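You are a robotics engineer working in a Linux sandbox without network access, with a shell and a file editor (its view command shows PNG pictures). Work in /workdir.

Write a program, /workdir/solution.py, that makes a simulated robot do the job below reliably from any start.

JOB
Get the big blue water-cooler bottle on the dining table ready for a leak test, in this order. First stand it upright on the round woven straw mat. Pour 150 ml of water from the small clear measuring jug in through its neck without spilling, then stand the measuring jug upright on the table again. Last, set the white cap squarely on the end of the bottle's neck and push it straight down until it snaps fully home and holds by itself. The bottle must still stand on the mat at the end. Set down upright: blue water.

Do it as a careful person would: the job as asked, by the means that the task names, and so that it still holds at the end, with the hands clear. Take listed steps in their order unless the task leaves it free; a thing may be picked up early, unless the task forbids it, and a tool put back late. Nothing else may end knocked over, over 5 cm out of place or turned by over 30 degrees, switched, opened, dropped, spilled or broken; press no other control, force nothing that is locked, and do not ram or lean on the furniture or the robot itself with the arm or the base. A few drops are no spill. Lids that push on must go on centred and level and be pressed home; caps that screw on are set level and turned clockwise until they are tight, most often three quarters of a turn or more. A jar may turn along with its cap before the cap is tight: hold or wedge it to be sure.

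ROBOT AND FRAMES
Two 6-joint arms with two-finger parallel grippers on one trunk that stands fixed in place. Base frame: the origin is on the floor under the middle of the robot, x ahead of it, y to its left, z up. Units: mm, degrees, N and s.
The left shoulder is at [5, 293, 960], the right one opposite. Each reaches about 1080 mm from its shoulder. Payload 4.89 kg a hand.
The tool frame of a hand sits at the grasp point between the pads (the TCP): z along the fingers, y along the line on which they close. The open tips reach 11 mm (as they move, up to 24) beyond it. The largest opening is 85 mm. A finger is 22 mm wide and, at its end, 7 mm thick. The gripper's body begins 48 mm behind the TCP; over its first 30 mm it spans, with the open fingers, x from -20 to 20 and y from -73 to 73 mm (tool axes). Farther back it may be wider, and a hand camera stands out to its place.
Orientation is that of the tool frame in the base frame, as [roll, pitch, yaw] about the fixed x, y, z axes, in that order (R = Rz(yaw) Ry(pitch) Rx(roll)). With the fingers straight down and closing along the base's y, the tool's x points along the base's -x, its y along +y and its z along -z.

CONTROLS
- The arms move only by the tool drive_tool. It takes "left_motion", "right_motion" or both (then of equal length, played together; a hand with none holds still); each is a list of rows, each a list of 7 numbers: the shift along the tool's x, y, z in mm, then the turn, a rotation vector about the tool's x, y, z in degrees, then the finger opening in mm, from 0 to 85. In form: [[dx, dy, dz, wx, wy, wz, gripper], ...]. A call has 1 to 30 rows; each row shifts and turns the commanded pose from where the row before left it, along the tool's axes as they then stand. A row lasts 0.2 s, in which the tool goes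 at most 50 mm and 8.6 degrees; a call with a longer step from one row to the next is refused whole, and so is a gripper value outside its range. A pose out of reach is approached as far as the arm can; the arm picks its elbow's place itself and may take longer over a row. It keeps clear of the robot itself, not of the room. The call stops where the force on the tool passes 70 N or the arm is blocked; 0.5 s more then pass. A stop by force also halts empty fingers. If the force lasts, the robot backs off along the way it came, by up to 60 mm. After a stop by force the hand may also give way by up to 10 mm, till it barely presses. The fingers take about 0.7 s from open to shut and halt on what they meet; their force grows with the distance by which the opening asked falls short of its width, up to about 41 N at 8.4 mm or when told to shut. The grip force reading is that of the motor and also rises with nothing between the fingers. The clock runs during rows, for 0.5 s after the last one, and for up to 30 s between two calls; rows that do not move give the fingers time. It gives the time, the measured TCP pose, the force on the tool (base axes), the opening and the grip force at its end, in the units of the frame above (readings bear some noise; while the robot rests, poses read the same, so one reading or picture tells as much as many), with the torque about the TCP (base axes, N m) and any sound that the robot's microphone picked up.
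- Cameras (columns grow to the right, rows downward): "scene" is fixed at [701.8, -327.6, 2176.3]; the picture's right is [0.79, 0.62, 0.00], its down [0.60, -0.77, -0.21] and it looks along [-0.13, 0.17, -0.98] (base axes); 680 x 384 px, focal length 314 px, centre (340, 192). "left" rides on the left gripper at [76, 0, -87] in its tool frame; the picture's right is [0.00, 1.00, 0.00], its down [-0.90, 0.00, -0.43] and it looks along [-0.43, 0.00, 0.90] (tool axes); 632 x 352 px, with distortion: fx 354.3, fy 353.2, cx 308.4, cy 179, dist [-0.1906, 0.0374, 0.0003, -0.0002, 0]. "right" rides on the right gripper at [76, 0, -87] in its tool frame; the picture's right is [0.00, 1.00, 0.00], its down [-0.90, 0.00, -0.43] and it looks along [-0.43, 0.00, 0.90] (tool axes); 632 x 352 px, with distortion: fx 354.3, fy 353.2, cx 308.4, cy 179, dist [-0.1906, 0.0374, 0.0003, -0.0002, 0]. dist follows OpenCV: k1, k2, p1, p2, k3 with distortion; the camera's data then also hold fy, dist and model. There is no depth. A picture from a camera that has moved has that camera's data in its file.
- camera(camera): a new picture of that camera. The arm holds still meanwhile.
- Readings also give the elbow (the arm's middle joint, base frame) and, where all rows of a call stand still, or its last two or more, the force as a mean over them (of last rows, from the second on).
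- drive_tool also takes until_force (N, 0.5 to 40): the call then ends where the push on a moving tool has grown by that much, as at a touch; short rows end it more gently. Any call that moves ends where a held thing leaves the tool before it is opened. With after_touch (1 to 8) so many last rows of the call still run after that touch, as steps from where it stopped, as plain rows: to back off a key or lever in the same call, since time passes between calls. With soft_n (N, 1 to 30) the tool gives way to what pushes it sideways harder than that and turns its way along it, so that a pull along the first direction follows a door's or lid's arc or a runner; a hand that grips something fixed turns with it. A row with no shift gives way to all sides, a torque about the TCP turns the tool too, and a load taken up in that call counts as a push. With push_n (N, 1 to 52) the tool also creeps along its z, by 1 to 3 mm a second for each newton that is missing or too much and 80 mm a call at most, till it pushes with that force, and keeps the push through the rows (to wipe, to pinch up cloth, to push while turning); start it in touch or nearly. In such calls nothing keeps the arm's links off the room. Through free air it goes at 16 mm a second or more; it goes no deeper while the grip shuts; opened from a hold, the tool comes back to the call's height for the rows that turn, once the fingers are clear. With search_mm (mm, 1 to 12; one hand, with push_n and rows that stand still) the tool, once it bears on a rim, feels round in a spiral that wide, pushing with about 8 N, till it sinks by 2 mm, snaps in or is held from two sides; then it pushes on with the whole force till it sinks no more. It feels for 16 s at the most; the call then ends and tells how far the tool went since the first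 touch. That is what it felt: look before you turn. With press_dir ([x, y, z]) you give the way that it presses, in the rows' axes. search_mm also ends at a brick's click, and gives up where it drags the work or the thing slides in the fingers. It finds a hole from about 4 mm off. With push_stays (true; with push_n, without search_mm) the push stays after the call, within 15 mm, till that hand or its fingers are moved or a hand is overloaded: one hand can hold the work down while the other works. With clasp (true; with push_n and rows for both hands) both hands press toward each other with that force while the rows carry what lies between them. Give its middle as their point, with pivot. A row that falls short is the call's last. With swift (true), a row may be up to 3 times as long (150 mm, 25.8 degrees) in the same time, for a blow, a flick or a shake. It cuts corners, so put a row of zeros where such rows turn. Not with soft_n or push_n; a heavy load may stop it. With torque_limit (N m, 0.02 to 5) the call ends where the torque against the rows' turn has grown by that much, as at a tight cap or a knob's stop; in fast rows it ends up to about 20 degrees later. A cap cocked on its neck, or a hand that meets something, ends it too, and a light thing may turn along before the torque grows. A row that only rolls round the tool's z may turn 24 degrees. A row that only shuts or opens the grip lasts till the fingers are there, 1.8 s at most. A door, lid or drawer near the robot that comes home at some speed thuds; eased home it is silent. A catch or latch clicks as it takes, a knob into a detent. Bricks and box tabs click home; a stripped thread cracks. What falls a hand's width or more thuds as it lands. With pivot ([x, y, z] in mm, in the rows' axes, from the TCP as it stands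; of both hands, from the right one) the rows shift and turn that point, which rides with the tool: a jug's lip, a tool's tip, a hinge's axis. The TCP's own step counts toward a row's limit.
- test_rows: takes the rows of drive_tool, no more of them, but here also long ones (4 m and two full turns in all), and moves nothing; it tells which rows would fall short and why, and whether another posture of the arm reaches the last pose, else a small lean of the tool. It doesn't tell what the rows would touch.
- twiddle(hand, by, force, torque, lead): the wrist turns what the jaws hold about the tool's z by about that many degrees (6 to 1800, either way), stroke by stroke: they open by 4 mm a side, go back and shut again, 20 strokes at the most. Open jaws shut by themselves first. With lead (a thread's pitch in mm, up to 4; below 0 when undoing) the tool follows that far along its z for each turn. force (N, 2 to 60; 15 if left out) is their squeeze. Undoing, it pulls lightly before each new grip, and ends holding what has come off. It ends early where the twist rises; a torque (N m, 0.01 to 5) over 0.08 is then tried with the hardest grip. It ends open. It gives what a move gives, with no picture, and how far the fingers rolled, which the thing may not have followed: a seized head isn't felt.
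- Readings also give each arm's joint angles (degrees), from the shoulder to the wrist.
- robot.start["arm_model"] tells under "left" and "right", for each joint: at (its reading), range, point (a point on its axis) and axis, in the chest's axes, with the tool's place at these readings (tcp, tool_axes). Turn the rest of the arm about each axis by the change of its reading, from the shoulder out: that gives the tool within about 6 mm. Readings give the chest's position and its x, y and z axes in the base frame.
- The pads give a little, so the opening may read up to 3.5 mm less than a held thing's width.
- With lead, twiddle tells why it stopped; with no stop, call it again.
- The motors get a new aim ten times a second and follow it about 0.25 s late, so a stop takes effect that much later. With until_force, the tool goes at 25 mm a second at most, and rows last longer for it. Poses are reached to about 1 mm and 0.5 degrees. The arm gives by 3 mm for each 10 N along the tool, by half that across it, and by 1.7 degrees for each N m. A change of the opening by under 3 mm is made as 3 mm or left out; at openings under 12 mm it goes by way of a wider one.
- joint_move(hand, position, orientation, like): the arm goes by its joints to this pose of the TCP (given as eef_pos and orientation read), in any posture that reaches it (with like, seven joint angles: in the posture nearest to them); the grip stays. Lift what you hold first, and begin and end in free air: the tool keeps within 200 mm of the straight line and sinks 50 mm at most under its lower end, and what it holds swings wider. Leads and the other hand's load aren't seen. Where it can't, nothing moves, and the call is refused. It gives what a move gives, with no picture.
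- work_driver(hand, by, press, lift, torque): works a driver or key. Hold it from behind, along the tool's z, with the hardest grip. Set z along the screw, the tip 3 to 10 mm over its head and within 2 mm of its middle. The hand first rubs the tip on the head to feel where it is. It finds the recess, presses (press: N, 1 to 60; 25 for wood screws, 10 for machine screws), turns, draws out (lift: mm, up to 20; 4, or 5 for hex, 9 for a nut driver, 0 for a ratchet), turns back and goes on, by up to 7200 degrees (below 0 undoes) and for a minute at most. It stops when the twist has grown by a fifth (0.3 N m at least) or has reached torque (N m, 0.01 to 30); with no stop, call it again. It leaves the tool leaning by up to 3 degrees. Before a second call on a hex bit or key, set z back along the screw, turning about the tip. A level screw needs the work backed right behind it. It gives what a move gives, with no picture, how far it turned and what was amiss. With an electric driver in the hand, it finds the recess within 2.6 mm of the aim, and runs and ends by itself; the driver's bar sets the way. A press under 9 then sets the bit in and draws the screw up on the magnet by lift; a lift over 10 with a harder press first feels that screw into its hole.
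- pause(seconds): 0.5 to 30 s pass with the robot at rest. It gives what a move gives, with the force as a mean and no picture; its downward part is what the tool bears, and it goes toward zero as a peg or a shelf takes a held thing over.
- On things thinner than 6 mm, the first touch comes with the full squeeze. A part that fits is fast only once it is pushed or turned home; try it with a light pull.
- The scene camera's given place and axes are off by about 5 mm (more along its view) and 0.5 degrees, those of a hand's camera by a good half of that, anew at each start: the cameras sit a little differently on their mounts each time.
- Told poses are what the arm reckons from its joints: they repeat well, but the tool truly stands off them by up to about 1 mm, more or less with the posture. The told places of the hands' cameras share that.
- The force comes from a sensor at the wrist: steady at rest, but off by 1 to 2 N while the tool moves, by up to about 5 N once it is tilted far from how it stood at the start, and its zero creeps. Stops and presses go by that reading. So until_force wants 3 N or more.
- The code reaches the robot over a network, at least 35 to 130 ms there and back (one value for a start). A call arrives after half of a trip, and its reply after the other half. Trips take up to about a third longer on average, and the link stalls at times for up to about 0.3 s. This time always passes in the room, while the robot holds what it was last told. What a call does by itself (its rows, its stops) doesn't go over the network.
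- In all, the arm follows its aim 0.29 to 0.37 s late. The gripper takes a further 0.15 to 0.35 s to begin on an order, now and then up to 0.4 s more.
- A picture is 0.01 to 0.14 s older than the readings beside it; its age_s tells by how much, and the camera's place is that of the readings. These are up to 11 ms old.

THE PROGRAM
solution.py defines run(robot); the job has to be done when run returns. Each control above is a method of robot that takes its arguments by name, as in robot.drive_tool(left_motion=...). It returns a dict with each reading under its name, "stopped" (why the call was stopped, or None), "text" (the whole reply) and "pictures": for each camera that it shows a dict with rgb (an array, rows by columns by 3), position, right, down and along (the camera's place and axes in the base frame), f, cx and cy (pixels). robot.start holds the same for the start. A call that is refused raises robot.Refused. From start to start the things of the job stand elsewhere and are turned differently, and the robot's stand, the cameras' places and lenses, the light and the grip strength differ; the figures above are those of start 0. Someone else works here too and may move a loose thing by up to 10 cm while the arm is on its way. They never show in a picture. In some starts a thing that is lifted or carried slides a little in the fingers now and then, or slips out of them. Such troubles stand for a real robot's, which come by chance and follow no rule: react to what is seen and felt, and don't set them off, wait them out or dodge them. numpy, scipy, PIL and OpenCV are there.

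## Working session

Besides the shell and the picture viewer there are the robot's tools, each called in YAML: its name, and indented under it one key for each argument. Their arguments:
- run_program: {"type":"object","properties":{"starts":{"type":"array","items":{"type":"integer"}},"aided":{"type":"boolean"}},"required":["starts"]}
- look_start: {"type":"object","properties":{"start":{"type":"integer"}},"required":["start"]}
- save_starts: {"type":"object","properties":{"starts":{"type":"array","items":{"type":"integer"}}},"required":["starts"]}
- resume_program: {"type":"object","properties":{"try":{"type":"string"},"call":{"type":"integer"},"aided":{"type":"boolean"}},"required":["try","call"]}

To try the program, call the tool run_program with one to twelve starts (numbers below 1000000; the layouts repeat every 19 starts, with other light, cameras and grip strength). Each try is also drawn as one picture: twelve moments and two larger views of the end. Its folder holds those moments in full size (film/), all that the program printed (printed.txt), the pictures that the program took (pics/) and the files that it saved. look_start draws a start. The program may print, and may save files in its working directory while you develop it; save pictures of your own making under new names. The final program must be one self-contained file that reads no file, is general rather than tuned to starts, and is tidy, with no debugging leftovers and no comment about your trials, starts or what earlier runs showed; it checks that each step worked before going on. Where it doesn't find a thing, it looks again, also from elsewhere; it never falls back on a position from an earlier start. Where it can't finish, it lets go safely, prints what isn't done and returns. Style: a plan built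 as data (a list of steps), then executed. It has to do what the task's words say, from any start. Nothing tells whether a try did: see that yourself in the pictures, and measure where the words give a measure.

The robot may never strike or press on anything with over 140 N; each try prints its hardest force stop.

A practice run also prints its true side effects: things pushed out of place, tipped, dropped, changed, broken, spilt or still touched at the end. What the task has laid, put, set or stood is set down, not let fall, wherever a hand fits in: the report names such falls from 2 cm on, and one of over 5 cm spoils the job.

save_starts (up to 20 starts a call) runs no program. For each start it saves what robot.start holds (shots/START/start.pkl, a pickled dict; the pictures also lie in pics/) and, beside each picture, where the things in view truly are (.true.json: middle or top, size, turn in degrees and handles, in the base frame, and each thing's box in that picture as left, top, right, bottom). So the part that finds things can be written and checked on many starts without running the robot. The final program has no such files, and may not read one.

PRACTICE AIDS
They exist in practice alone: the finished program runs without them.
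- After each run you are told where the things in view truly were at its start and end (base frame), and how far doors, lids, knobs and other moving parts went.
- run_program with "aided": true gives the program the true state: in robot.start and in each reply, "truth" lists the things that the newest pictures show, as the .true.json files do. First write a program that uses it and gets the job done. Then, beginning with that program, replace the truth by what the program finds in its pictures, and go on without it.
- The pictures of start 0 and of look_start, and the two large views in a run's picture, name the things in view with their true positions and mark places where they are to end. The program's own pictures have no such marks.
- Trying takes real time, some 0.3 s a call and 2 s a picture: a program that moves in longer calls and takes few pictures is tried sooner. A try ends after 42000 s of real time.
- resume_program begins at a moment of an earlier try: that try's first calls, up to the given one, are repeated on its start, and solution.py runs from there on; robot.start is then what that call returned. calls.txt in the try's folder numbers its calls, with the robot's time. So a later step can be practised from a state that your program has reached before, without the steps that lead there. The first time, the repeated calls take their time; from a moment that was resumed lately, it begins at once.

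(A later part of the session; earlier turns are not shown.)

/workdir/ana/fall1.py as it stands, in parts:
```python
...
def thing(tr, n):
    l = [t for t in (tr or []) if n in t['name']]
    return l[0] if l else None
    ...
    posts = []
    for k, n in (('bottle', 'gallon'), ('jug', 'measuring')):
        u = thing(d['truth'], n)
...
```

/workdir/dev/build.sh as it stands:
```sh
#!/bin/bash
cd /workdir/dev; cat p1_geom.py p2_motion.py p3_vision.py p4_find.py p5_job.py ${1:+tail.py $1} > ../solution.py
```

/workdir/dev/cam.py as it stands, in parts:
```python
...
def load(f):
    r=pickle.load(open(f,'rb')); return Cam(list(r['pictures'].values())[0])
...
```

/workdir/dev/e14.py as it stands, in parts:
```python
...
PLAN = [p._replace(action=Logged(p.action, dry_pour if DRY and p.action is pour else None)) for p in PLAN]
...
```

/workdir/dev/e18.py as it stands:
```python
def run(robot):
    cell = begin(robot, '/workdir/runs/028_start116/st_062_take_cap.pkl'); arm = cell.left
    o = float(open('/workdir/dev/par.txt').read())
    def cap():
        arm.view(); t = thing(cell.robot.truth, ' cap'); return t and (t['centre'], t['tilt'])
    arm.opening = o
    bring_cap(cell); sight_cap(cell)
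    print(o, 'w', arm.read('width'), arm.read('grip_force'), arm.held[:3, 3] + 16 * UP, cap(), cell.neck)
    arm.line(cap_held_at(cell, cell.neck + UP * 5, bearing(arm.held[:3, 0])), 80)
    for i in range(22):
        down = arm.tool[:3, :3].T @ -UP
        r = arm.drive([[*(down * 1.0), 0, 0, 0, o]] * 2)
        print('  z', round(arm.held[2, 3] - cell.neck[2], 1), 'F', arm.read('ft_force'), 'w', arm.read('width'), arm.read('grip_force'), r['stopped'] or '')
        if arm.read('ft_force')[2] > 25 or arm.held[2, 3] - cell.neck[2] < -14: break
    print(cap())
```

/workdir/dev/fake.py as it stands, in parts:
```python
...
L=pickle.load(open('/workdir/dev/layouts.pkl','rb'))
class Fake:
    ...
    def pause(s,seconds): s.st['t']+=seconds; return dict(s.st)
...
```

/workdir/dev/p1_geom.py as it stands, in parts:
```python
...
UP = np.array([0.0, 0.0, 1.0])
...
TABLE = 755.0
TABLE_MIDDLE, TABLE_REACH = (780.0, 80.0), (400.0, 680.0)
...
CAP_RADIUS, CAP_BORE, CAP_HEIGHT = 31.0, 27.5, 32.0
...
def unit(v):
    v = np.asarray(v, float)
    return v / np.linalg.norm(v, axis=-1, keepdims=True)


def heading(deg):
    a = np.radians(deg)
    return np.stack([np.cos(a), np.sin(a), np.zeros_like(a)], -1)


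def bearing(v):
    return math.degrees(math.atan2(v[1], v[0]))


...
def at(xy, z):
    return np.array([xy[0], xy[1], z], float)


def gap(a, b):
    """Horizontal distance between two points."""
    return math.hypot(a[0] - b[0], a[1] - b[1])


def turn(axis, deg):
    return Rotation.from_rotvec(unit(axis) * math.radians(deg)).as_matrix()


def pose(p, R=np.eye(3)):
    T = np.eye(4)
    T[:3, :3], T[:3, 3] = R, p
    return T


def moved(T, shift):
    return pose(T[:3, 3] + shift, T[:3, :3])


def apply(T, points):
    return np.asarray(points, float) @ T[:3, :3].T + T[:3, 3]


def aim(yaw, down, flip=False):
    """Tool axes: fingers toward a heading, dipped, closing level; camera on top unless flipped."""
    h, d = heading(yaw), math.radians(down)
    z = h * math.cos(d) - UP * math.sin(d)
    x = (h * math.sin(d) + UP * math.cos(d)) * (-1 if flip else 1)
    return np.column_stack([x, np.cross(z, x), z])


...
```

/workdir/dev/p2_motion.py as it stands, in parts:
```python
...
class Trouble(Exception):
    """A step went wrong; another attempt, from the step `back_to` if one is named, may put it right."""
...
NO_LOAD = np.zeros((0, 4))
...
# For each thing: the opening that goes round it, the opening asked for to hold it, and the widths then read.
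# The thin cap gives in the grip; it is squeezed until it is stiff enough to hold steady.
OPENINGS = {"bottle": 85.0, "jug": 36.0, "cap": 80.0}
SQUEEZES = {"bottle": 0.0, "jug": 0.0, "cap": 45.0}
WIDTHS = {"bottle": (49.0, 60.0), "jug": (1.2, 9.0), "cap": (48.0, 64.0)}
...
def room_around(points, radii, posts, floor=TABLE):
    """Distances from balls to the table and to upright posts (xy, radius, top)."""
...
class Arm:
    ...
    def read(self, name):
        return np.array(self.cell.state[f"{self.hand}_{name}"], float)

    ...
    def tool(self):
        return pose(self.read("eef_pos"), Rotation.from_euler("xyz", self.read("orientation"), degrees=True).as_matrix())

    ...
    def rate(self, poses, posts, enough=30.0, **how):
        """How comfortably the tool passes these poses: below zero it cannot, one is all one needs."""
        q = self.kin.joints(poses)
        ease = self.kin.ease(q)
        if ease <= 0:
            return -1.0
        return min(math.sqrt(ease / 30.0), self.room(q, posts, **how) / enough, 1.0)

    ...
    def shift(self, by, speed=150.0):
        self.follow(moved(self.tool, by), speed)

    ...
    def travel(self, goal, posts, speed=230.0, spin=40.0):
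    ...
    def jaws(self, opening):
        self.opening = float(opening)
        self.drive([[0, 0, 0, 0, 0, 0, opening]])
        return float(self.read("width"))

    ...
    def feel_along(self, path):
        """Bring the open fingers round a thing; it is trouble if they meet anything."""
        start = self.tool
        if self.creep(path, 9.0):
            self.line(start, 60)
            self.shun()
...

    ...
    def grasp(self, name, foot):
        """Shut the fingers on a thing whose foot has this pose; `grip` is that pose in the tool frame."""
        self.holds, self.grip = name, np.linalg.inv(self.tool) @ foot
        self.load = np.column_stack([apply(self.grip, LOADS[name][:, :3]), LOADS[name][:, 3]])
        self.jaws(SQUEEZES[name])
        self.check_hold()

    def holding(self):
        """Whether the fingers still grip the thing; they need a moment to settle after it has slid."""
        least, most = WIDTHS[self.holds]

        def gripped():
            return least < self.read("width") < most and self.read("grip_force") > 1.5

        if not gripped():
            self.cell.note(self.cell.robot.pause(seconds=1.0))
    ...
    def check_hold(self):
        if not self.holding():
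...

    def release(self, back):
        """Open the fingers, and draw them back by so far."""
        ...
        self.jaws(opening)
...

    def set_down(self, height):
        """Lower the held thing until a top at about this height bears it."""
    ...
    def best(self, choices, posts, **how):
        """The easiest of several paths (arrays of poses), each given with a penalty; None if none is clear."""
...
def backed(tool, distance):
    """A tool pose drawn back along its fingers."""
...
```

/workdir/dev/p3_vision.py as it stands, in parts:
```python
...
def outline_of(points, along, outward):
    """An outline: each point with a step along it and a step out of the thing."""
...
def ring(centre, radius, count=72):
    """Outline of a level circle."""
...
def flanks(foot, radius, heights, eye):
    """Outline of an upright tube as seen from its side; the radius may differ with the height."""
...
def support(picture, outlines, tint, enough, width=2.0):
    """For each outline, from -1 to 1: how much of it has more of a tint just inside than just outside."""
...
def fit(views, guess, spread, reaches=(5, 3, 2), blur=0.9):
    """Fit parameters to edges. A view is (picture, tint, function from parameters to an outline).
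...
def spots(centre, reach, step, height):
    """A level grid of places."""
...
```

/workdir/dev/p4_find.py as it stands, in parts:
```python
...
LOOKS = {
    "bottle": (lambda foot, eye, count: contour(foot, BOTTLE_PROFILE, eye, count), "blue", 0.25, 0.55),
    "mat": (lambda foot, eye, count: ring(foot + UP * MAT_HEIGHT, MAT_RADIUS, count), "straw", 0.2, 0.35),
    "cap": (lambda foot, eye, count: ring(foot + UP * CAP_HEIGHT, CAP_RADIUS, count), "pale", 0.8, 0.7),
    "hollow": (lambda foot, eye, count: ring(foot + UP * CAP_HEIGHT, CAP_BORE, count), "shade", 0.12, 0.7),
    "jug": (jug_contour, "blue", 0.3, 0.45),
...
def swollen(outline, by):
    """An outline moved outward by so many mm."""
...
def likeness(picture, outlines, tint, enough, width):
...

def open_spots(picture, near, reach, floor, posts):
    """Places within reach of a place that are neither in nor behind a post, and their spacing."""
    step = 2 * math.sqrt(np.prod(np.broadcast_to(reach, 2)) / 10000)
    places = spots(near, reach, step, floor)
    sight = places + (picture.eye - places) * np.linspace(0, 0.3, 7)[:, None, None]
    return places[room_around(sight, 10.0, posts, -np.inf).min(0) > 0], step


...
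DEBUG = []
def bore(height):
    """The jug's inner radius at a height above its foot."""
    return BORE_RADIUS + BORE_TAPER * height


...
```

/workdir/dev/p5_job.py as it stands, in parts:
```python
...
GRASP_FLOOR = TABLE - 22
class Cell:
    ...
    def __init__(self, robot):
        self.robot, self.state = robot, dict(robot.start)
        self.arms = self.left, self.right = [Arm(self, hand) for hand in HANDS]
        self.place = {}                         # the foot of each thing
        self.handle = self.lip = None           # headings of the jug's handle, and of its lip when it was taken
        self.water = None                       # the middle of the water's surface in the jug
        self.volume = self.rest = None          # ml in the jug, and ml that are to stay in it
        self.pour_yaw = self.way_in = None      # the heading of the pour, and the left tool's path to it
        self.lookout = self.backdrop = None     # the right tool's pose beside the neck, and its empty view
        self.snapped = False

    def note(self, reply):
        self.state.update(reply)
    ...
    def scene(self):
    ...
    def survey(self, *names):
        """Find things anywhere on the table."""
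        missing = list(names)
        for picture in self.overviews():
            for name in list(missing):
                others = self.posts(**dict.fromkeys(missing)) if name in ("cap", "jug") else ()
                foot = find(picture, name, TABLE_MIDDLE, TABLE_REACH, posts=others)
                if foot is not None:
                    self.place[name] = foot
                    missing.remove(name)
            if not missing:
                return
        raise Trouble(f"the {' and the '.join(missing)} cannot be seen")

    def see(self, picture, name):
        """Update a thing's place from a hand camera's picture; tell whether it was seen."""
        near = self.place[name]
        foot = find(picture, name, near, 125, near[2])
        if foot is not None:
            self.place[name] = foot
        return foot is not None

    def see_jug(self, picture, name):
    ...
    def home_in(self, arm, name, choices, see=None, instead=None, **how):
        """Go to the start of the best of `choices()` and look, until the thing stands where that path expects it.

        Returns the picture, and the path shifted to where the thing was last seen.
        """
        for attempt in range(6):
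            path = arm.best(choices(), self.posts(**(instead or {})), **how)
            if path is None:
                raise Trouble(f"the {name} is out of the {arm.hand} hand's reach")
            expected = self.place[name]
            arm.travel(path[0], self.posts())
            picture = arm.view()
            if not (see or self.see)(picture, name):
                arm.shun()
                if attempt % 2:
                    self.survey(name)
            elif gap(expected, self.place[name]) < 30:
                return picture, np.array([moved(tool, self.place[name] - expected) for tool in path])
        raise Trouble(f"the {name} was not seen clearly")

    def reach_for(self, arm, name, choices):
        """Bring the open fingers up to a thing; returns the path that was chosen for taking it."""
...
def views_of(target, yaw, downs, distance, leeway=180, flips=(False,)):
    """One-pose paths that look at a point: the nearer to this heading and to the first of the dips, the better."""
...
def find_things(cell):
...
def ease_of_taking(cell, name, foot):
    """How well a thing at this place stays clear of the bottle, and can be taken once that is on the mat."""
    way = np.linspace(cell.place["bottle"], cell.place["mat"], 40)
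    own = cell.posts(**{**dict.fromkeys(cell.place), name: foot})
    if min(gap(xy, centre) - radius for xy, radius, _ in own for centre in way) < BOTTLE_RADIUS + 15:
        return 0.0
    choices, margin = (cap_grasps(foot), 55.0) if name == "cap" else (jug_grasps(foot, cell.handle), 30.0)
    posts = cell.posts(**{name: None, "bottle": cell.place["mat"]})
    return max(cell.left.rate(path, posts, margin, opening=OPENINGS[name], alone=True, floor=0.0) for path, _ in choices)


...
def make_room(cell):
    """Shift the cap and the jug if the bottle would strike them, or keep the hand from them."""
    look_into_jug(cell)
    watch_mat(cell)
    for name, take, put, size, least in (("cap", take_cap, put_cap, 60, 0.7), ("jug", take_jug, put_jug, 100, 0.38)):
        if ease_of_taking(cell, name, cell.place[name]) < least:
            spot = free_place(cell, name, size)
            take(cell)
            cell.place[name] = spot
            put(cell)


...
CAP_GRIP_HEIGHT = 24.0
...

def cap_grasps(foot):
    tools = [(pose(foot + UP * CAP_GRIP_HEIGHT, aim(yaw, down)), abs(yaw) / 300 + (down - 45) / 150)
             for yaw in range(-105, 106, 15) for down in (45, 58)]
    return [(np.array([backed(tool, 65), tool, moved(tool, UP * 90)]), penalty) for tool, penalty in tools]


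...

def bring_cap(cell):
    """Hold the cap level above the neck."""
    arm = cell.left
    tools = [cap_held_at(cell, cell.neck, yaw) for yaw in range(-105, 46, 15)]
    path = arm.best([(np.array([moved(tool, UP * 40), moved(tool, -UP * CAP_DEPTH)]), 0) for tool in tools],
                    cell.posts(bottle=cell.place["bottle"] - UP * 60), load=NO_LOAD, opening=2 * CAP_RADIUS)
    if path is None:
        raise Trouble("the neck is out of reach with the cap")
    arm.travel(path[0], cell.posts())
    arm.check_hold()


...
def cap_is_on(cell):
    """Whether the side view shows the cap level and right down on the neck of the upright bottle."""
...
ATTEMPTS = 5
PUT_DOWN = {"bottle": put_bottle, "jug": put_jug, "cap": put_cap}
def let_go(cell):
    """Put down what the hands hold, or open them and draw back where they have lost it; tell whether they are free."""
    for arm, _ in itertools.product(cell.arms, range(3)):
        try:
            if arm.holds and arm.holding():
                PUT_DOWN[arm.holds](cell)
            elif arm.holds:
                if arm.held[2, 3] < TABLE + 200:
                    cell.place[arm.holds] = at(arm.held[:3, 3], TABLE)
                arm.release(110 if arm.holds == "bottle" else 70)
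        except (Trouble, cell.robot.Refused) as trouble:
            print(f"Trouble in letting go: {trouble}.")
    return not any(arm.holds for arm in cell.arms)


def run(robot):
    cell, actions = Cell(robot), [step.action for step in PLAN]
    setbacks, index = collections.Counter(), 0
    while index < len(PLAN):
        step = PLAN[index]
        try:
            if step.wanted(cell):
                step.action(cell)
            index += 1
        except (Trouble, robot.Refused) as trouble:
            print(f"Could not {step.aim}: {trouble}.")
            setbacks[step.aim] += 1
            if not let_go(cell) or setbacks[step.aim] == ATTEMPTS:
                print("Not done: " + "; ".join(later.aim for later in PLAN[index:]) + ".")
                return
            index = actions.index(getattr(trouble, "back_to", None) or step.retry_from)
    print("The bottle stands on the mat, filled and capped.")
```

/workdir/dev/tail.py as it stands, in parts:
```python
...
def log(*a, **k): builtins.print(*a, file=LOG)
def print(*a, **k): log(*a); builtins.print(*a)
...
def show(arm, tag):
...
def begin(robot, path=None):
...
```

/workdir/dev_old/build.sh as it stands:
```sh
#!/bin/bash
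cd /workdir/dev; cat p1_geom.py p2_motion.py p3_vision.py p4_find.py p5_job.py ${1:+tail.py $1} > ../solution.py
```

View /tmp/m1.png

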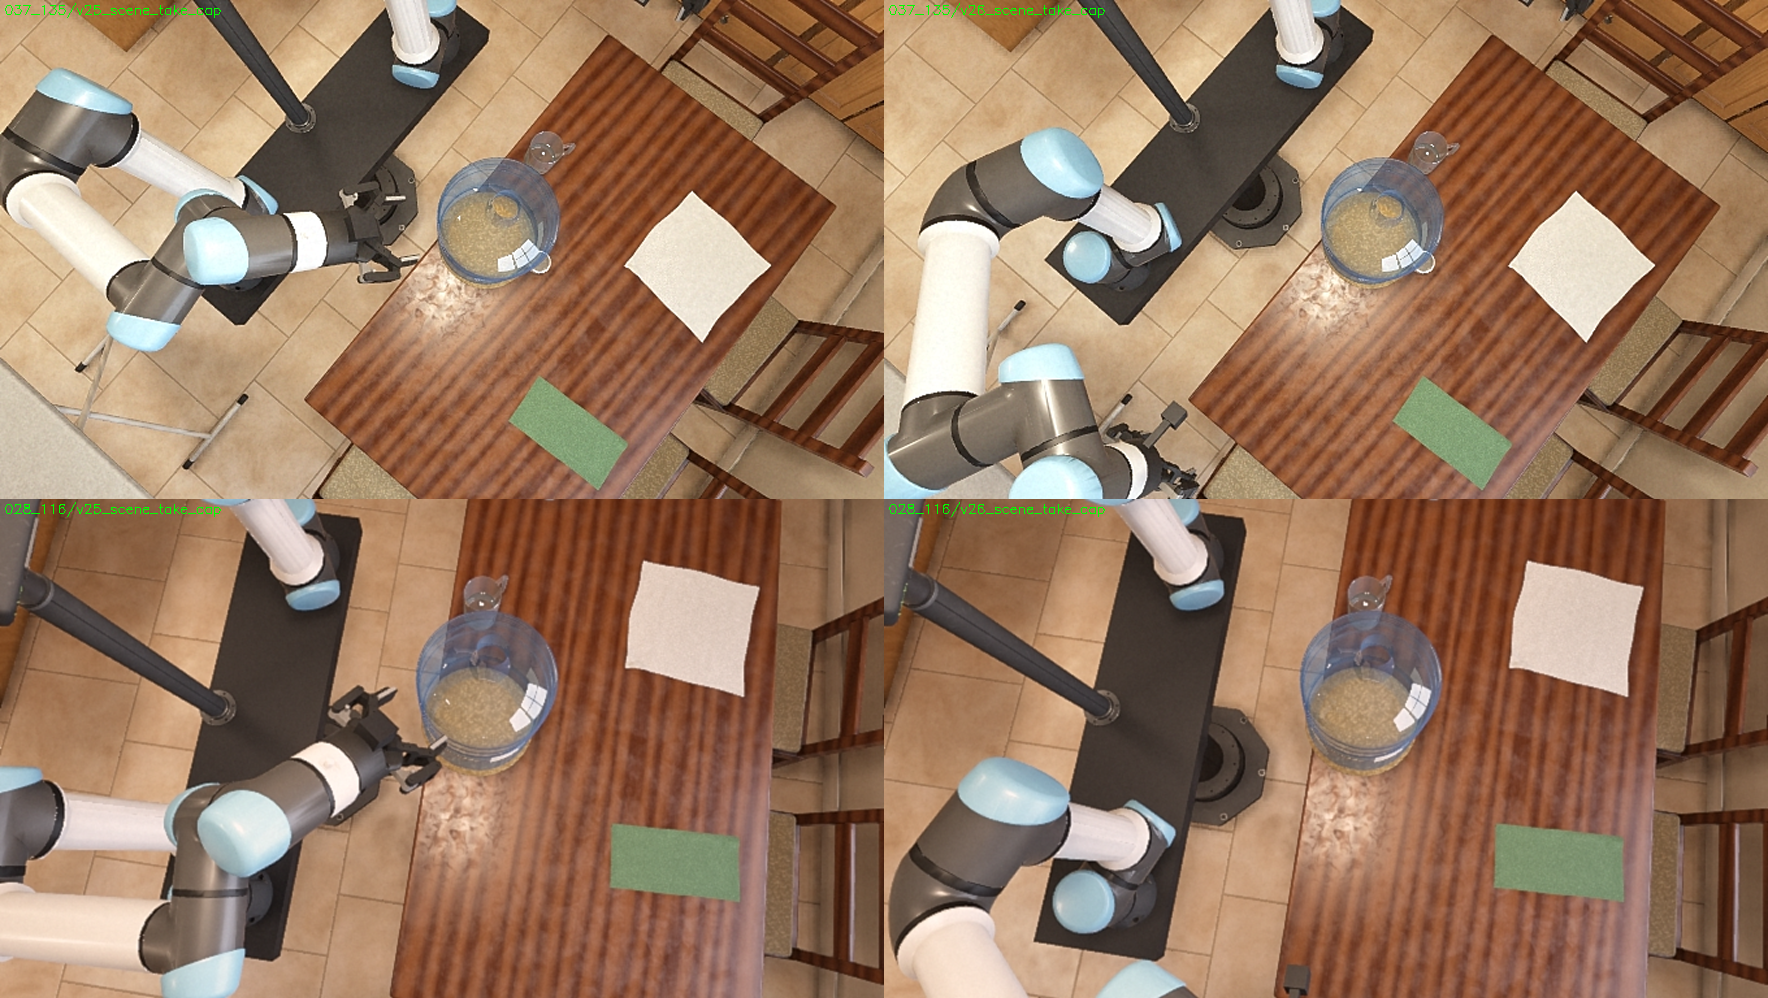

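```bash
cd /workdir/dev; python3 - <<'EOF'
def sub(f, a, b):
    s = open(f).read()
    assert s.count(a) == 1, (f, a, s.count(a))
    open(f, 'w').write(s.replace(a, b))
s = open('p4_find.py').read()
a = s.index('def open_spots('); b = s.index('def bore(height)')
new = '''def open_spots(picture, near, reach, posts):
    """Places within reach of a place that are neither in nor behind a post, and their spacing."""
    step = 2 * math.sqrt(np.prod(np.broadcast_to(reach, 2)) / 10000)
    places = spots(near[:2], reach, step, near[2])
    sight = places + (picture.eye - places) * np.linspace(0, 0.3, 7)[:, None, None]
    return places[room_around(sight, 10.0, posts, -np.inf).min(0) > 0], step


def find(picture, name, near, reach, posts):
    """The foot of a thing that stands within reach of a place, and its score; or None and zero."""
    shape, tint, enough, least = LOOKS[name]
    places, step = open_spots(picture, near, reach, posts)
    scale = picture.focal[0] / np.linalg.norm(picture.eye - shape(near, picture.eye, 8)[:, 0], axis=1).min()
    width = max(2.0, 0.7 * step * scale)
    score = likeness(picture, shape(places, picture.eye, 32), tint, enough, width)
    if score.max() < least:
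        return None, 0.0
    view = picture, None if name == "mat" else tint, lambda p: swollen(shape(at(p, near[2]), picture.eye, 96), p[2])
    found, share = fit([view], [*places[score.argmax(), :2], 0], np.array([30, 30, 1]), (width + 2, 3, 2))
    return (at(found, near[2]), score.max()) if share > 0.4 else (None, 0.0)


def cap_frame(foot, axis, ahead):
    """The frame of a cap that rests on this spot: at its open end, z toward the closed one, x toward `ahead`."""
    middle = foot + UP * (CAP_HEIGHT / 2 if abs(axis[2]) > 0.5 else CAP_RADIUS)
    y = unit(np.cross(axis, ahead))
    return pose(middle - axis * CAP_HEIGHT / 2, np.column_stack([np.cross(y, axis), y, axis]))


def lying_outline(foot, yaw, eye, count):
    """Outline of the cap on its side, with its axis along this heading: an arc of each end, and two flanks."""
    middle, axis = (foot + UP * CAP_RADIUS)[..., None, :], heading(yaw)[..., None, :]
    beyond = ((eye - middle) * axis).sum(-1, keepdims=True)
    toward = eye - middle - beyond * axis
    limit = np.arccos(CAP_RADIUS / np.linalg.norm(toward, axis=-1, keepdims=True))
    share, half, parts = np.linspace(-0.85, 0.85, count // 4)[:, None], axis * CAP_HEIGHT / 2, []
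    for end in (-1, 1):
        arc = np.where(beyond * end > CAP_HEIGHT / 2, np.pi + share * (np.pi - limit), share * limit)
        rim, flank = (unit(toward) * np.cos(a) + np.cross(axis, unit(toward)) * np.sin(a) for a in (arc, end * limit))
        parts += [outline_of(middle + rim * CAP_RADIUS + half * end, np.cross(axis, rim), rim + axis * end),
                  outline_of(middle + flank * CAP_RADIUS + half * share, axis, flank)]
    return np.concatenate(parts, -3)


def find_lying_cap(picture, near, reach, posts):
    """As `find` for the cap on its side, with the direction of its axis."""
    _, tint, enough, least = LOOKS["cap"]
    places, _ = open_spots(picture, near, reach, posts)
    scale = picture.focal[0] / np.linalg.norm(picture.eye - near)
    blobs = support(picture, ring(places + UP * CAP_RADIUS, CAP_RADIUS - 5, 16), tint, enough, 12 * scale)
    places, yaws = places[np.argsort(blobs)[-300:]], np.arange(0.0, 180.0, 10.0)
    score = likeness(picture, lying_outline(places[:, None], yaws, picture.eye, 32), tint, enough, 2.0)
    i, k = np.unravel_index(score.argmax(), score.shape)
    found, share = fit([(picture, tint, lambda p: lying_outline(at(p, TABLE), p[2], picture.eye, 96))],
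                       [*places[i, :2], yaws[k]], 30, (4, 3, 2))
    return at(found, TABLE), score.max() * (score.max() > least and share > 0.4), heading(found[2])


def find_fallen_cap(picture, near, reach, posts):
    """The spot on which the cap rests in whatever pose, or None; and its axis toward the closed end.

    The end that faces the camera is taken for the closed one unless it shows a hollow.
    """
    foot, score = find(picture, "cap", near, reach, posts)
    spot, rival, axis = find_lying_cap(picture, near, reach, posts)
    if rival > score:
        foot, axis = spot, axis * np.sign(axis @ (picture.eye - spot))
    else:
        foot, axis = foot if score else find(picture, "hollow", near, reach, posts)[0], UP
    if foot is not None:
        mouth = apply(cap_frame(foot, -axis, picture.axes[2] + 0.1), ring(np.zeros(3), CAP_BORE))
        hollow = support(picture, mouth, *LOOKS["hollow"][1:3])
        DEBUG.append(hollow)
        axis = -axis if hollow > 0.55 else axis
    return foot, axis


DEBUG = []
'''
open('p4_find.py', 'w').write(s[:a] + new + s[b:])
sub('p4_find.py', '"shade", 0.12, 0.7)', '"shade", 0.12, 0.74)')

sub('p2_motion.py', '''# The thin cap gives in the grip; it is squeezed until it is stiff enough to hold steady.
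''', '''# The thin cap gives in the grip, and would spring out of a hard one.
''')
sub('p2_motion.py', '"cap": 45.0}', '"cap": 53.0}')
sub('p2_motion.py', '''        self.jaws(SQUEEZES[name])
        self.check_hold()
''', '''        self.jaws(SQUEEZES[name])
        while self.opening > WIDTHS[name][0] and self.flutters():
            self.jaws(self.opening - 3)
        self.check_hold()

    def flutters(self):
        """Whether the fingers fail to come to rest on what they hold."""
        width, force = self.read("width"), self.read("grip_force")
        self.cell.note(self.cell.robot.pause(seconds=0.5))
        return abs(self.read("width") - width) > 0.8 or abs(self.read("grip_force") - force) > 3
''')

f = 'p5_job.py'
sub(f, '''        self.snapped = False

''', '''        self.cap_axis = UP                      # toward the cap's closed end; None while the cap is lost
        self.cap_home = None                    # where the cap is to be put down after a fall
        self.snapped = False

''')
sub(f, '''                foot = find(picture, name, TABLE_MIDDLE, TABLE_REACH, posts=others)
                if foot is not None:
                    self.place[name] = foot
                    missing.remove(name)
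''', '''                reach = np.add(TABLE_REACH, (0, 80 * self.fallen(name)))
                if self.locate(picture, name, at(TABLE_MIDDLE, TABLE), reach, others):
                    missing.remove(name)
''')
sub(f, '''    def see(self, picture, name):
        """Update a thing's place from a hand camera's picture; tell whether it was seen."""
        near = self.place[name]
        foot = find(picture, name, near, 125, near[2])
        if foot is not None:
            self.place[name] = foot
        return foot is not None
''', '''    def fallen(self, name):
        return name == "cap" and self.cap_home is not None

    def locate(self, picture, name, near, reach, posts):
        """Update a thing's place from a picture; tell whether it was seen."""
        if self.fallen(name):
            foot, axis = find_fallen_cap(picture, near, reach, posts)
        else:
            foot, axis = find(picture, name, near, reach, posts)[0], self.cap_axis
        if foot is not None:
            self.place[name], self.cap_axis = foot, axis
        return foot is not None

    def see(self, picture, name):
        """The same from a hand camera's picture, near where the thing was."""
        return self.locate(picture, name, self.place[name], 125, ())
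''')
sub(f, '''            expected = self.place[name]
''', '''            expected, axis = self.place[name], self.cap_axis
''')
sub(f, '''            elif gap(expected, self.place[name]) < 30:
''', '''            elif gap(expected, self.place[name]) < 30 and (name != "cap" or axis @ self.cap_axis > 0.99):
''')
sub(f, '''(cap_grasps(foot), 55.0)''', '''(cap_grasps(foot, UP, 105), 55.0)''')
sub(f, '''        if ease_of_taking(cell, name, cell.place[name]) < least:
''', '''        if cell.fallen(name) or ease_of_taking(cell, name, cell.place[name]) < least:
''')
s = open(f).read()
a = s.index('def cap_grasps(foot)'); b = s.index('def bring_cap(cell)')
new = '''def cap_grasps(foot, axis, leeway):
    """Paths in to the cap and up with it; the closed end is the better one to take."""
    if abs(axis[2]) < 0.5:
        middle, off = foot + UP * CAP_RADIUS, CAP_GRIP_HEIGHT - CAP_HEIGHT / 2
        tools = [(pose(middle + end * off, aim(bearing(-end), down, flip=True)), rank / 2 + (down - 55) / 150)
                 for rank, end in enumerate((axis, -axis)) for down in (55, 65)]
    else:
        dips = [(45, False), (58, False)] if axis[2] > 0 else [(35, False), (25, False), (55, True), (65, True)]
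        tools = [(pose(foot + UP * CAP_GRIP_HEIGHT, aim(yaw, *dip)), abs(yaw) / 300 + rank / 11.5)
                 for yaw in range(-leeway, leeway + 1, 15) for rank, dip in enumerate(dips)]
    return [(np.array([backed(tool, 65), tool, moved(tool, UP * 90)]), penalty) for tool, penalty in tools]


def seek_cap(cell):
    """Find the cap that has left the fingers: on the neck, in front of the hand, or anywhere on the table."""
    if cell.lookout is not None and cap_is_on(cell):
        raise Trouble("it has slid down over the neck", press_cap)
    if not cell.see(cell.left.view(), "cap"):
        cell.survey("cap")
        cell.home_in(cell.left, "cap", lambda: views_of(cell.place["cap"] + UP * CAP_HEIGHT, 0, (90, 70, 55), 215))


def by_closed_end(arm):
    return arm.grip[2, 2] < 0


def take_cap(cell):
    """Pick the cap up by its closed end; if only its open end can be taken, first lay it down another way."""
    arm = cell.left
    if cell.cap_axis is None:
        seek_cap(cell)
    for _ in range(3):
        path = cell.reach_for(arm, "cap", lambda: cap_grasps(cell.place["cap"], cell.cap_axis, 180))
        arm.feel_along(path[:2])
        across, ahead = arm.tool[:3, 1:3].T
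        frame = cap_frame(cell.place["cap"], unit(cell.cap_axis - across * (cell.cap_axis @ across)), ahead)
        if cell.fallen("cap"):
            cell.place["cap"] = cell.cap_home
        arm.grasp("cap", frame)
        arm.shift(UP * 90, 150)
        arm.check_hold()
        if by_closed_end(arm):
            return
        put_cap(cell)
    raise Trouble("the cap cannot be taken by its closed end")


def cap_held_at(cell, foot, yaw):
    """The left tool's pose that holds the cap level with its foot at this point."""
    return pose(foot, turn(UP, yaw)) @ np.linalg.inv(cell.left.grip)


def put_cap(cell):
    """Stand the cap at its place; one held by its open end is laid on its side, with the closed end in reach."""
    arm, foot, posts = cell.left, cell.place["cap"], cell.posts()
    bare = dict(load=NO_LOAD, opening=OPENINGS["cap"], floor=GRASP_FLOOR)
    if by_closed_end(arm):
        rests = [(cap_frame(foot, UP, ahead), 0) for ahead in heading(np.arange(-105, 106, 15))]
    else:
        rests = [(cap_frame(foot, axis, -UP), 1 - arm.rate(cap_grasps(foot, axis, 0)[0][0], posts, **bare))
                 for axis in heading(np.arange(0, 360, 15))]
    tools = [(frame @ np.linalg.inv(arm.grip), penalty) for frame, penalty in rests]
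    path = arm.best([(np.array([moved(tool, UP * 90), tool, backed(tool, 65)]), p) for tool, p in tools], posts, **bare)
    if path is None:
        raise Trouble("the cap's place is out of reach")
    frame = path[1] @ arm.grip
    arm.travel(path[0], posts)
    arm.check_hold()
    arm.set_down(frame[2, 3])
    cell.cap_axis, cell.cap_home = frame[:3, 2], None if by_closed_end(arm) else foot
    arm.release(65)


'''
open(f, 'w').write(s[:a] + new + s[b:])
sub(f, '''            elif arm.holds:
                if arm.held''', '''            elif arm.holds:
                if arm.holds == "cap":
                    cell.cap_axis, cell.cap_home = None, cell.place["cap"]
                if arm.held''')
EOF
./build.sh; cat fk.sh; sed -n 1,200p fake.py
```

```text
#!/bin/bash
cd /workdir; S=${1:-"find_things true_camera make_room place_bottle gauge_neck watch_neck gauge_water take_jug bring_jug pour put_jug check_amount take_cap bring_cap seat_cap press_cap check_result"}
for r in "range(0,10)" "range(10,19)"; do OMP_NUM_THREADS=1 python3 dev/fake.py "$r" "$S" > "/tmp/g_$r.txt" 2>&1 & done; wait; cat /tmp/g_range*.txt | grep -v -e tilts -e '^ [0-9. ]*\]$' 
import sys,pickle,importlib,time,traceback,os
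import numpy as np
sys.path.insert(0,'/workdir'); os.chdir('/tmp')
import solution as S
from scipy.spatial.transform import Rotation
L=pickle.load(open('/workdir/dev/layouts.pkl','rb'))
class Fake:
    class Refused(Exception): pass
    def __init__(s,n,shift=None):
        s.start=pickle.load(open(f'/workdir/shots/{n}/start.pkl','rb')); s.st=dict(s.start); d=L[n]
        s.w={k:S.at(d[k],755) for k in ('bottle','mat','jug','cap')}; s.yaw=d['yaw']; s.held={}; s.cell=None; s.minroom=(999,''); s.minease=(999,''); s.tag=''; s.pics=0; s.shift=shift; s.tilt=0
    def T(s,h): return S.pose(s.st[h+'_eef_pos'],Rotation.from_euler('xyz',s.st[h+'_orientation'],degrees=True).as_matrix())
    def pause(s,seconds): s.st['t']+=seconds; return dict(s.st)
    def drive_tool(s,left_motion=None,right_motion=None,until_force=None,push_n=None,search_mm=None,**k):
        h,rows=('left',left_motion) if left_motion else ('right',right_motion); assert 1<=len(rows)<=30,len(rows)
        arm=getattr(s.cell,h); T=s.T(h); s.st['stopped']=None; Ts=[]; s.st['text']='heard: snap' if push_n and push_n>40 else ''
        if search_mm: T=S.moved(T,-S.UP*31)
        if s.tag=='press_cap' and until_force: s.st['stopped']='touch'
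        for r in rows:
            assert np.linalg.norm(r[:3])<=50 and np.linalg.norm(r[3:6])<=8.6,r
            T=T@S.pose(r[:3],Rotation.from_rotvec(r[3:6],degrees=True).as_matrix()); Ts.append(T)
            s.st['t']+=max(.2,np.linalg.norm(r[:3])/25 if until_force else 0)
        s.st['t']+=.6; s.st[h+'_eef_pos']=T[:3,3].tolist(); s.st[h+'_orientation']=Rotation.from_matrix(T[:3,:3]).as_euler('xyz',degrees=True).tolist()
        q=arm.kin.joints(np.array(Ts)); e=arm.kin.ease(q); s.minease=min(s.minease,(round(e),s.tag))
        if not until_force and not push_n and s.tag not in ('pour','seat_cap','press_cap') and e>0 and len(rows)>1:
            near=[n for n in ('jug','cap','bottle') if n not in s.held.get(h,{}) and np.linalg.norm(Ts[0][:3,3]-s.w[n]-S.UP*{'jug':105,'cap':24,'bottle':453}[n])<100]
            s.minroom=min(s.minroom,(round(arm.room(q,s.cell.posts(**dict.fromkeys(near)),load=S.NO_LOAD if T[2,3]<900 or Ts[0][2,3]<900 else None)),s.tag+':'+h))
        w=rows[-1][6]
        if arm.holds and w==S.SQUEEZES[arm.holds] and h not in s.held: s.held[h]={arm.holds:np.linalg.inv(T)@S.pose(s.w[arm.holds],S.turn(S.UP,s.yaw))}; s.st['t']+=1
        if not arm.holds and h in s.held:
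            (n,g),=s.held.pop(h).items(); s.w[n]=S.at((T@g)[:3,3],755); s.st['t']+=1
            if n=='jug': s.yaw=S.bearing((T@g)[:3,0])
        s.st[h+'_width']=np.mean(S.WIDTHS[arm.holds]) if arm.holds and h in s.held else w
        s.st[h+"_ft_force"]=[0,0,0]; s.st[h+'_grip_force']=30*(h in s.held)
        if h in s.held:
            (n,g),=s.held[h].items(); z=(T@g)[2,3]; s.st[h+'_ft_force']=[0,0,-7.6 if z>760 else 0]
            if n=='jug' and s.tag in ('take_jug','make_room'): s.tilt=max(s.tilt,max(np.degrees(np.arccos(min(1,(t@g)[2,2]))) for t in Ts))
        return dict(s.st)
    def camera(s,camera):
        s.pics+=1; s.st['t']+=.3
        if s.shift and s.tag==s.shift[0]: s.w[s.shift[1]]=s.w[s.shift[1]]+s.shift[2]; s.shift=None
        return dict(pictures=s.start['pictures'])
R=None
S.fit=lambda v,g,*a:(g,1)
S.neck_offset=lambda p,f:np.zeros(3) if S.gap(f,R.w['bottle'])<2 else None
S.find=lambda p,name,near,reach,floor=755,posts=():S.at(R.w[name],floor)
S.find_water=lambda p,near,reach:S.at(R.w['jug'],755+float(os.environ.get('LV',45)))
S.find_handle=lambda p,foot:R.yaw
S.find_neck=lambda ps,near,reach=14:S.at(R.w['bottle'],near[2]) if S.gap(near,R.w['bottle'])<reach else None
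S.true_mount=lambda ps,caps:(np.r_[np.zeros(6),caps[-1][:2],31],0)
S.find_motion=lambda *a:np.eye(4)
S.check_amount=lambda c:(S.look_into_jug(c),setattr(c,'volume',c.rest))
def go(n,names,shift=None):
    global R
    R=Fake(n,shift); cell=R.cell=S.Cell(R); out=f'{n:2d}'; t0=time.time()
    try:
        for f in names:
            R.tag=f; getattr(S,f)(cell); out+=f' {R.st["t"]:.0f}' if f in ('make_room','pour','check_result') else ''
            if f=='make_room': out+=f' cap {np.round(L[n]["cap"])}->{R.w["cap"][:2].round()}'
    except S.Trouble as e: out+=f' TROUBLE {f}: {e}'
    mv={k:(R.w[k][:2]).round().tolist() for k in ('jug',) if S.gap(R.w[k],L[n][k])>20}
    print(out,'| room',R.minroom,'ease',R.minease,'pics',R.pics,'cpu',round(time.time()-t0),mv,R.w['cap'][:2].round(),flush=True)
if __name__=='__main__':
    for n in eval(sys.argv[1]): go(n,sys.argv[2].split())
```

```bash
cd /workdir/dev; sed -i 's/cap_frame(foot, -axis, picture.axes\[2\] + 0.1)/cap_frame(foot, -axis, np.ones(3))/' p4_find.py
sed -i 's/^S.find=.*/S.find=lambda p,name,near,reach,posts:(S.at(R.w[name],near[2]),1.0)/' fake.py
cat e14.py > e22.py; cat >> e22.py <<'EOF'
import glob
_ffc = find_fallen_cap
def find_fallen_cap(picture, near, reach, posts):
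    DEBUG[:] = []; foot, axis = _ffc(picture, near, reach, posts)
    t = thing(SPY[0].truth, ' cap')
    log('      fallen', SPY[0].n, SPY[0].state['t'], foot, axis, np.round(DEBUG, 2).tolist(), 'truth', t and (t['centre'], t['tilt'], t['yaw'])); return foot, axis
SPY = []
_put = put_cap
def put_cap(cell):
    _put(cell); log('      put', cell.state['t'], cell.place['cap'], cell.cap_axis)
PUT_DOWN['cap'] = put_cap
def plan_from(cell, index, robot, stop=None):
    actions = [step.action for step in PLAN]; setbacks = collections.Counter()
    while index < (stop or len(PLAN)):
        st = PLAN[index]
        try:
            if st.wanted(cell): st.action(cell)
            index += 1
        except (Trouble, robot.Refused) as trouble:
            print(f"Could not {st.aim}: {trouble}.")
            setbacks[st.aim] += 1
            if not let_go(cell) or setbacks[st.aim] == ATTEMPTS:
                print("Not done"); return
            index = actions.index(getattr(trouble, "back_to", None) or st.retry_from)
    print('done')
def run(robot):
    par = open('/workdir/dev/par.txt').read().split()
    names = [s.action.__name__ for s in PLAN]
    if par[0] == 'early':
        cell = begin(robot); SPY.append(cell.robot); arm = cell.left
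        arm.jaws(80); arm.shift(UP * 100); cell.scene(); tr = cell.robot.truth
        find_things.__name__
        for k, n in (('bottle', 'gallon'), ('mat', 'mat'), ('jug', 'measuring')):
            t = thing(tr, n)
            if t: cell.place[k] = at(t['centre'], TABLE)
        cell.place['cap'] = cell.cap_home = at([float(par[1]), float(par[2])], TABLE); cell.cap_axis = None
        cell.robot.tag = 'recover'
        for _ in range(5):
            try:
                take_cap(cell); show(arm, 'taken'); put_cap(cell); break
            except Trouble as e:
                print('trouble', e); let_go(cell)
        arm.view(); log('   cap', thing(cell.robot.truth, ' cap'))
    else:
        cell = begin(robot, sorted(glob.glob(f'/workdir/runs/{par[0]}/st_*_take_cap.pkl'))[0]); SPY.append(cell.robot)
        let_go(cell)
        plan_from(cell, names.index('take_cap'), robot)
EOF
./build.sh; ./fk.sh | cut -c1-190; grep -h -A3 '"name": "water jug cap"' /workdir/shots/{5,12,10}/pics/*scene.true.json | head -0; python3 -c "
import pickle; L=pickle.load(open('/workdir/dev/layouts.pkl','rb'))
for n in (138,126,29): print(n, L[n%19]['cap'])"; tail -n 4 /workdir/runs/037_start136/log.txt | cut -c1-150; grep -n "left the tool" -B2 /workdir/runs/037_start136/log.txt /workdir/runs/028_start116/log.txt | cut -c1-200; sed -n 75,79p /workdir/runs/037_start136/calls.txt | cut -c1-150
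```

```text
 0 27 cap [850. 201.]->[850. 201.] 139 204 | room (-4, 'put_jug:left') ease (22, 'true_camera') pics 25 cpu 1 {} [595. 107.]
 1 59 cap [849. 149.]->[789. 239.] 164 224 | room (-4, 'put_jug:left') ease (5, 'true_camera') pics 27 cpu 1 {} [543. 124.]
 2 27 cap [849. 252.]->[849. 252.] 123 183 | room (-4, 'put_jug:left') ease (14, 'place_bottle') pics 25 cpu 1 {} [541.  72.]
 3 57 cap [850. 200.]->[820. 410.] 167 229 | room (-4, 'put_jug:left') ease (20, 'place_bottle') pics 27 cpu 1 {} [641. 235.]
 4 56 cap [851. 200.]->[821. 320.] 155 216 | room (-4, 'put_jug:left') ease (21, 'place_bottle') pics 27 cpu 1 {} [575. 194.]
 5 67 cap [849. 197.]->[849. 497.] 170 235 | room (-4, 'put_jug:left') ease (6, 'true_camera') pics 27 cpu 2 {} [559. 181.]
 6 33 cap [849. 252.]->[849. 252.] 133 200 | room (-4, 'put_jug:left') ease (22, 'true_camera') pics 25 cpu 1 {} [766.  38.]
 7 27 cap [850. 201.]->[850. 201.] 135 197 | room (-4, 'put_jug:left') ease (19, 'true_camera') pics 25 cpu 1 {} [552.  26.]
 8 56 cap [850. 147.]->[820. 267.] 164 225 | room (-4, 'put_jug:left') ease (24, 'place_bottle') pics 27 cpu 1 {} [572. 167.]
 9 28 cap [850. 250.]->[850. 250.] 129 190 | room (-4, 'put_jug:left') ease (18, 'true_camera') pics 25 cpu 1 {} [566. 123.]
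10 27 cap [852. 199.]->[852. 199.] 132 195 | room (-4, 'put_jug:left') ease (21, 'true_camera') pics 25 cpu 1 {} [541.  53.]
11 27 cap [900. 199.]->[900. 199.] 135 203 | room (-4, 'put_jug:left') ease (17, 'true_camera') pics 25 cpu 1 {} [624.  80.]
12 27 cap [848. 199.]->[848. 199.] 130 191 | room (-4, 'put_jug:left') ease (21, 'true_camera') pics 25 cpu 1 {} [551. 124.]
13 60 cap [849. 200.]->[609. 410.] 162 224 | room (-4, 'put_jug:left') ease (13, 'true_camera') pics 27 cpu 2 {} [542. 144.]
14 56 cap [849. 199.]->[669. 379.] 160 222 | room (-4, 'put_jug:left') ease (18, 'gauge_water') pics 27 cpu 2 {} [553. 145.]
15 27 cap [850. 146.]->[850. 146.] 135 196 | room (-4, 'put_jug:left') ease (14, 'true_camera') pics 25 cpu 1 {} [581.  94.]
16 57 cap [901. 200.]->[721. 500.] 162 222 | room (-4, 'put_jug:left') ease (19, 'place_bottle') pics 27 cpu 2 {} [589. 256.]
17 60 cap [850. 200.]->[790. 290.] 161 223 | room (-4, 'put_jug:left') ease (21, 'true_camera') pics 27 cpu 1 {} [544. 194.]
18 57 cap [900. 202.]->[810. 442.] 161 222 | room (-4, 'put_jug:left') ease (20, 'place_bottle') pics 27 cpu 2 {} [596. 287.]
138 [849.04335343 196.84470456]
126 [848.03385281 199.27199038]
29 [851.56177572 199.05053871]
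Could not take the cap: the cap is out of the left hand's reach.
Could not take the cap: the cap is out of the left hand's reach.
Could not take the cap: the cap is out of the left hand's reach.
Not done: take the cap; bring the cap to the neck; set the cap on the neck; press the cap home; check the capped bottle.
/workdir/runs/037_start136/log.txt-21-check_amount call 71 t 193.1 wall 954 {'bottle': [2.9, -0.6], 'mat': [4.6, -3.4], 'cap': [-0.6, 1.9], 'jug': [3.5, 0.2]}
/workdir/runs/037_start136/log.txt-22-take_cap call 76 t 206.1 wall 983 {'bottle': [2.9, -0.6], 'mat': [4.6, -3.4], 'jug': [3.5, 0.2]}
/workdir/runs/037_start136/log.txt:23:       208.8 ['heard: thud', 'stopped in row 11 (left hand): the held thing left the tool; the commanded pose is now the measured one']
/workdir/runs/037_start136/log.txt:24:Could not bring the cap to the neck: the left arm was stopped: stopped in row 11 (left hand): the held thing left the tool; the commanded pose is now the measured
--
/workdir/runs/028_start116/log.txt-20-check_amount call 57 t 143.6 wall 832 {'bottle': [-1.0, 2.6], 'mat': [-1.0, 1.6], 'cap': [-1.7, 1.7], 'jug': [-2.2, 0.8]}
/workdir/runs/028_start116/log.txt-21-take_cap call 62 t 157.6 wall 865 {'bottle': [-1.0, 2.6], 'mat': [-1.0, 1.6], 'jug': [-2.2, 0.8]}
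/workdir/runs/028_start116/log.txt:22:       159.8 ['heard: thud', 'stopped in row 8 (left hand): the held thing left the tool; the commanded pose is now the measured one']
/workdir/runs/028_start116/log.txt:23:Could not bring the cap to the neck: the left arm was stopped: stopped in row 8 (left hand): the held thing left the tool; the commanded pose is now the measured 
75 203.6 s drive_tool
76 206.1 s drive_tool
77 208.8 s drive_tool
78 210.4 s pause
79 211.8 s drive_tool
```

```bash
cd /workdir/dev; ./build.sh e22.py; echo "early 849 197" > par.txt
```

```text
(no output)
```

resume_program:
  try: "039_start138"
  call: 15
  aided: true

```text
start 138: the program ran to its end; ended at 416 s after 130 calls; force stops 0; side effects: water jug/cap tipped; picture: runs/046_start138/film.png
truly, at the start (base frame, mm): five-gallon water jug middle [657.0, -197.0, 994.0], turned -18.0 degrees; woven place mat middle [559.0, 181.0, 757.0], turned -142.0 degrees; measuring jug middle [735.0, 410.0, 818.0], turned -5.0 degrees; dining table top [650.0, 50.0, 755.0], turned 90.0 degrees
truly, at the end (base frame, mm): five-gallon water jug middle [657.0, -197.0, 994.0], turned -18.0 degrees; woven place mat middle [559.0, 181.0, 757.0], turned -142.0 degrees; measuring jug middle [735.0, 410.0, 818.0], turned -5.0 degrees; dining table top [650.0, 50.0, 755.0], turned 90.0 degrees
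trouble the cap was not seen clearly
trouble the cap was not seen clearly
trouble the cap was not seen clearly
trouble the cap was not seen clearly
trouble the cap was not seen clearly
```

resume_program:
  try: "039_start126"
  call: 24
  aided: true

```text
start 126: the program ran to its end; ended at 308 s after 111 calls; force stops 0; side effects: water jug/cap tipped; picture: runs/047_start126/film.png
truly, at the start (base frame, mm): five-gallon water jug middle [721.0, -367.0, 994.0], turned 85.0 degrees; woven place mat middle [551.0, 124.0, 757.0], turned 102.0 degrees; measuring jug middle [756.0, 503.0, 818.0], turned 133.0 degrees; dining table top [650.0, 50.0, 755.0], turned 90.0 degrees
truly, at the end (base frame, mm): five-gallon water jug middle [721.0, -367.0, 994.0], turned 85.0 degrees; woven place mat middle [551.0, 124.0, 757.0], turned 102.0 degrees; measuring jug middle [756.0, 503.0, 818.0], turned 133.0 degrees; dining table top [650.0, 50.0, 755.0], turned 90.0 degrees
trouble the cap was not seen clearly
trouble the cap was not seen clearly
trouble the cap was not seen clearly
trouble the cap was not seen clearly
trouble the cap was not seen clearly
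```

resume_program:
  try: "039_start29"
  call: 36
  aided: true

```text
start 29: the program ran to its end; ended at 355 s after 115 calls; force stops 0; side effects: water jug/cap tipped; picture: runs/048_start29/film.png
truly, at the start (base frame, mm): five-gallon water jug middle [668.0, -297.0, 994.0], turned 64.0 degrees; woven place mat middle [541.0, 53.0, 757.0], turned -106.0 degrees; measuring jug middle [812.0, 549.0, 818.0], turned -22.0 degrees; dining table top [650.0, 50.0, 755.0], turned 90.0 degrees
truly, at the end (base frame, mm): five-gallon water jug middle [668.0, -297.0, 994.0], turned 64.0 degrees; woven place mat middle [541.0, 53.0, 757.0], turned -106.0 degrees; measuring jug middle [812.0, 549.0, 818.0], turned -22.0 degrees; dining table top [650.0, 50.0, 755.0], turned 90.0 degrees
trouble the cap was not seen clearly
trouble the cap was not seen clearly
trouble the cap was not seen clearly
trouble the cap was not seen clearly
trouble the cap was not seen clearly
```

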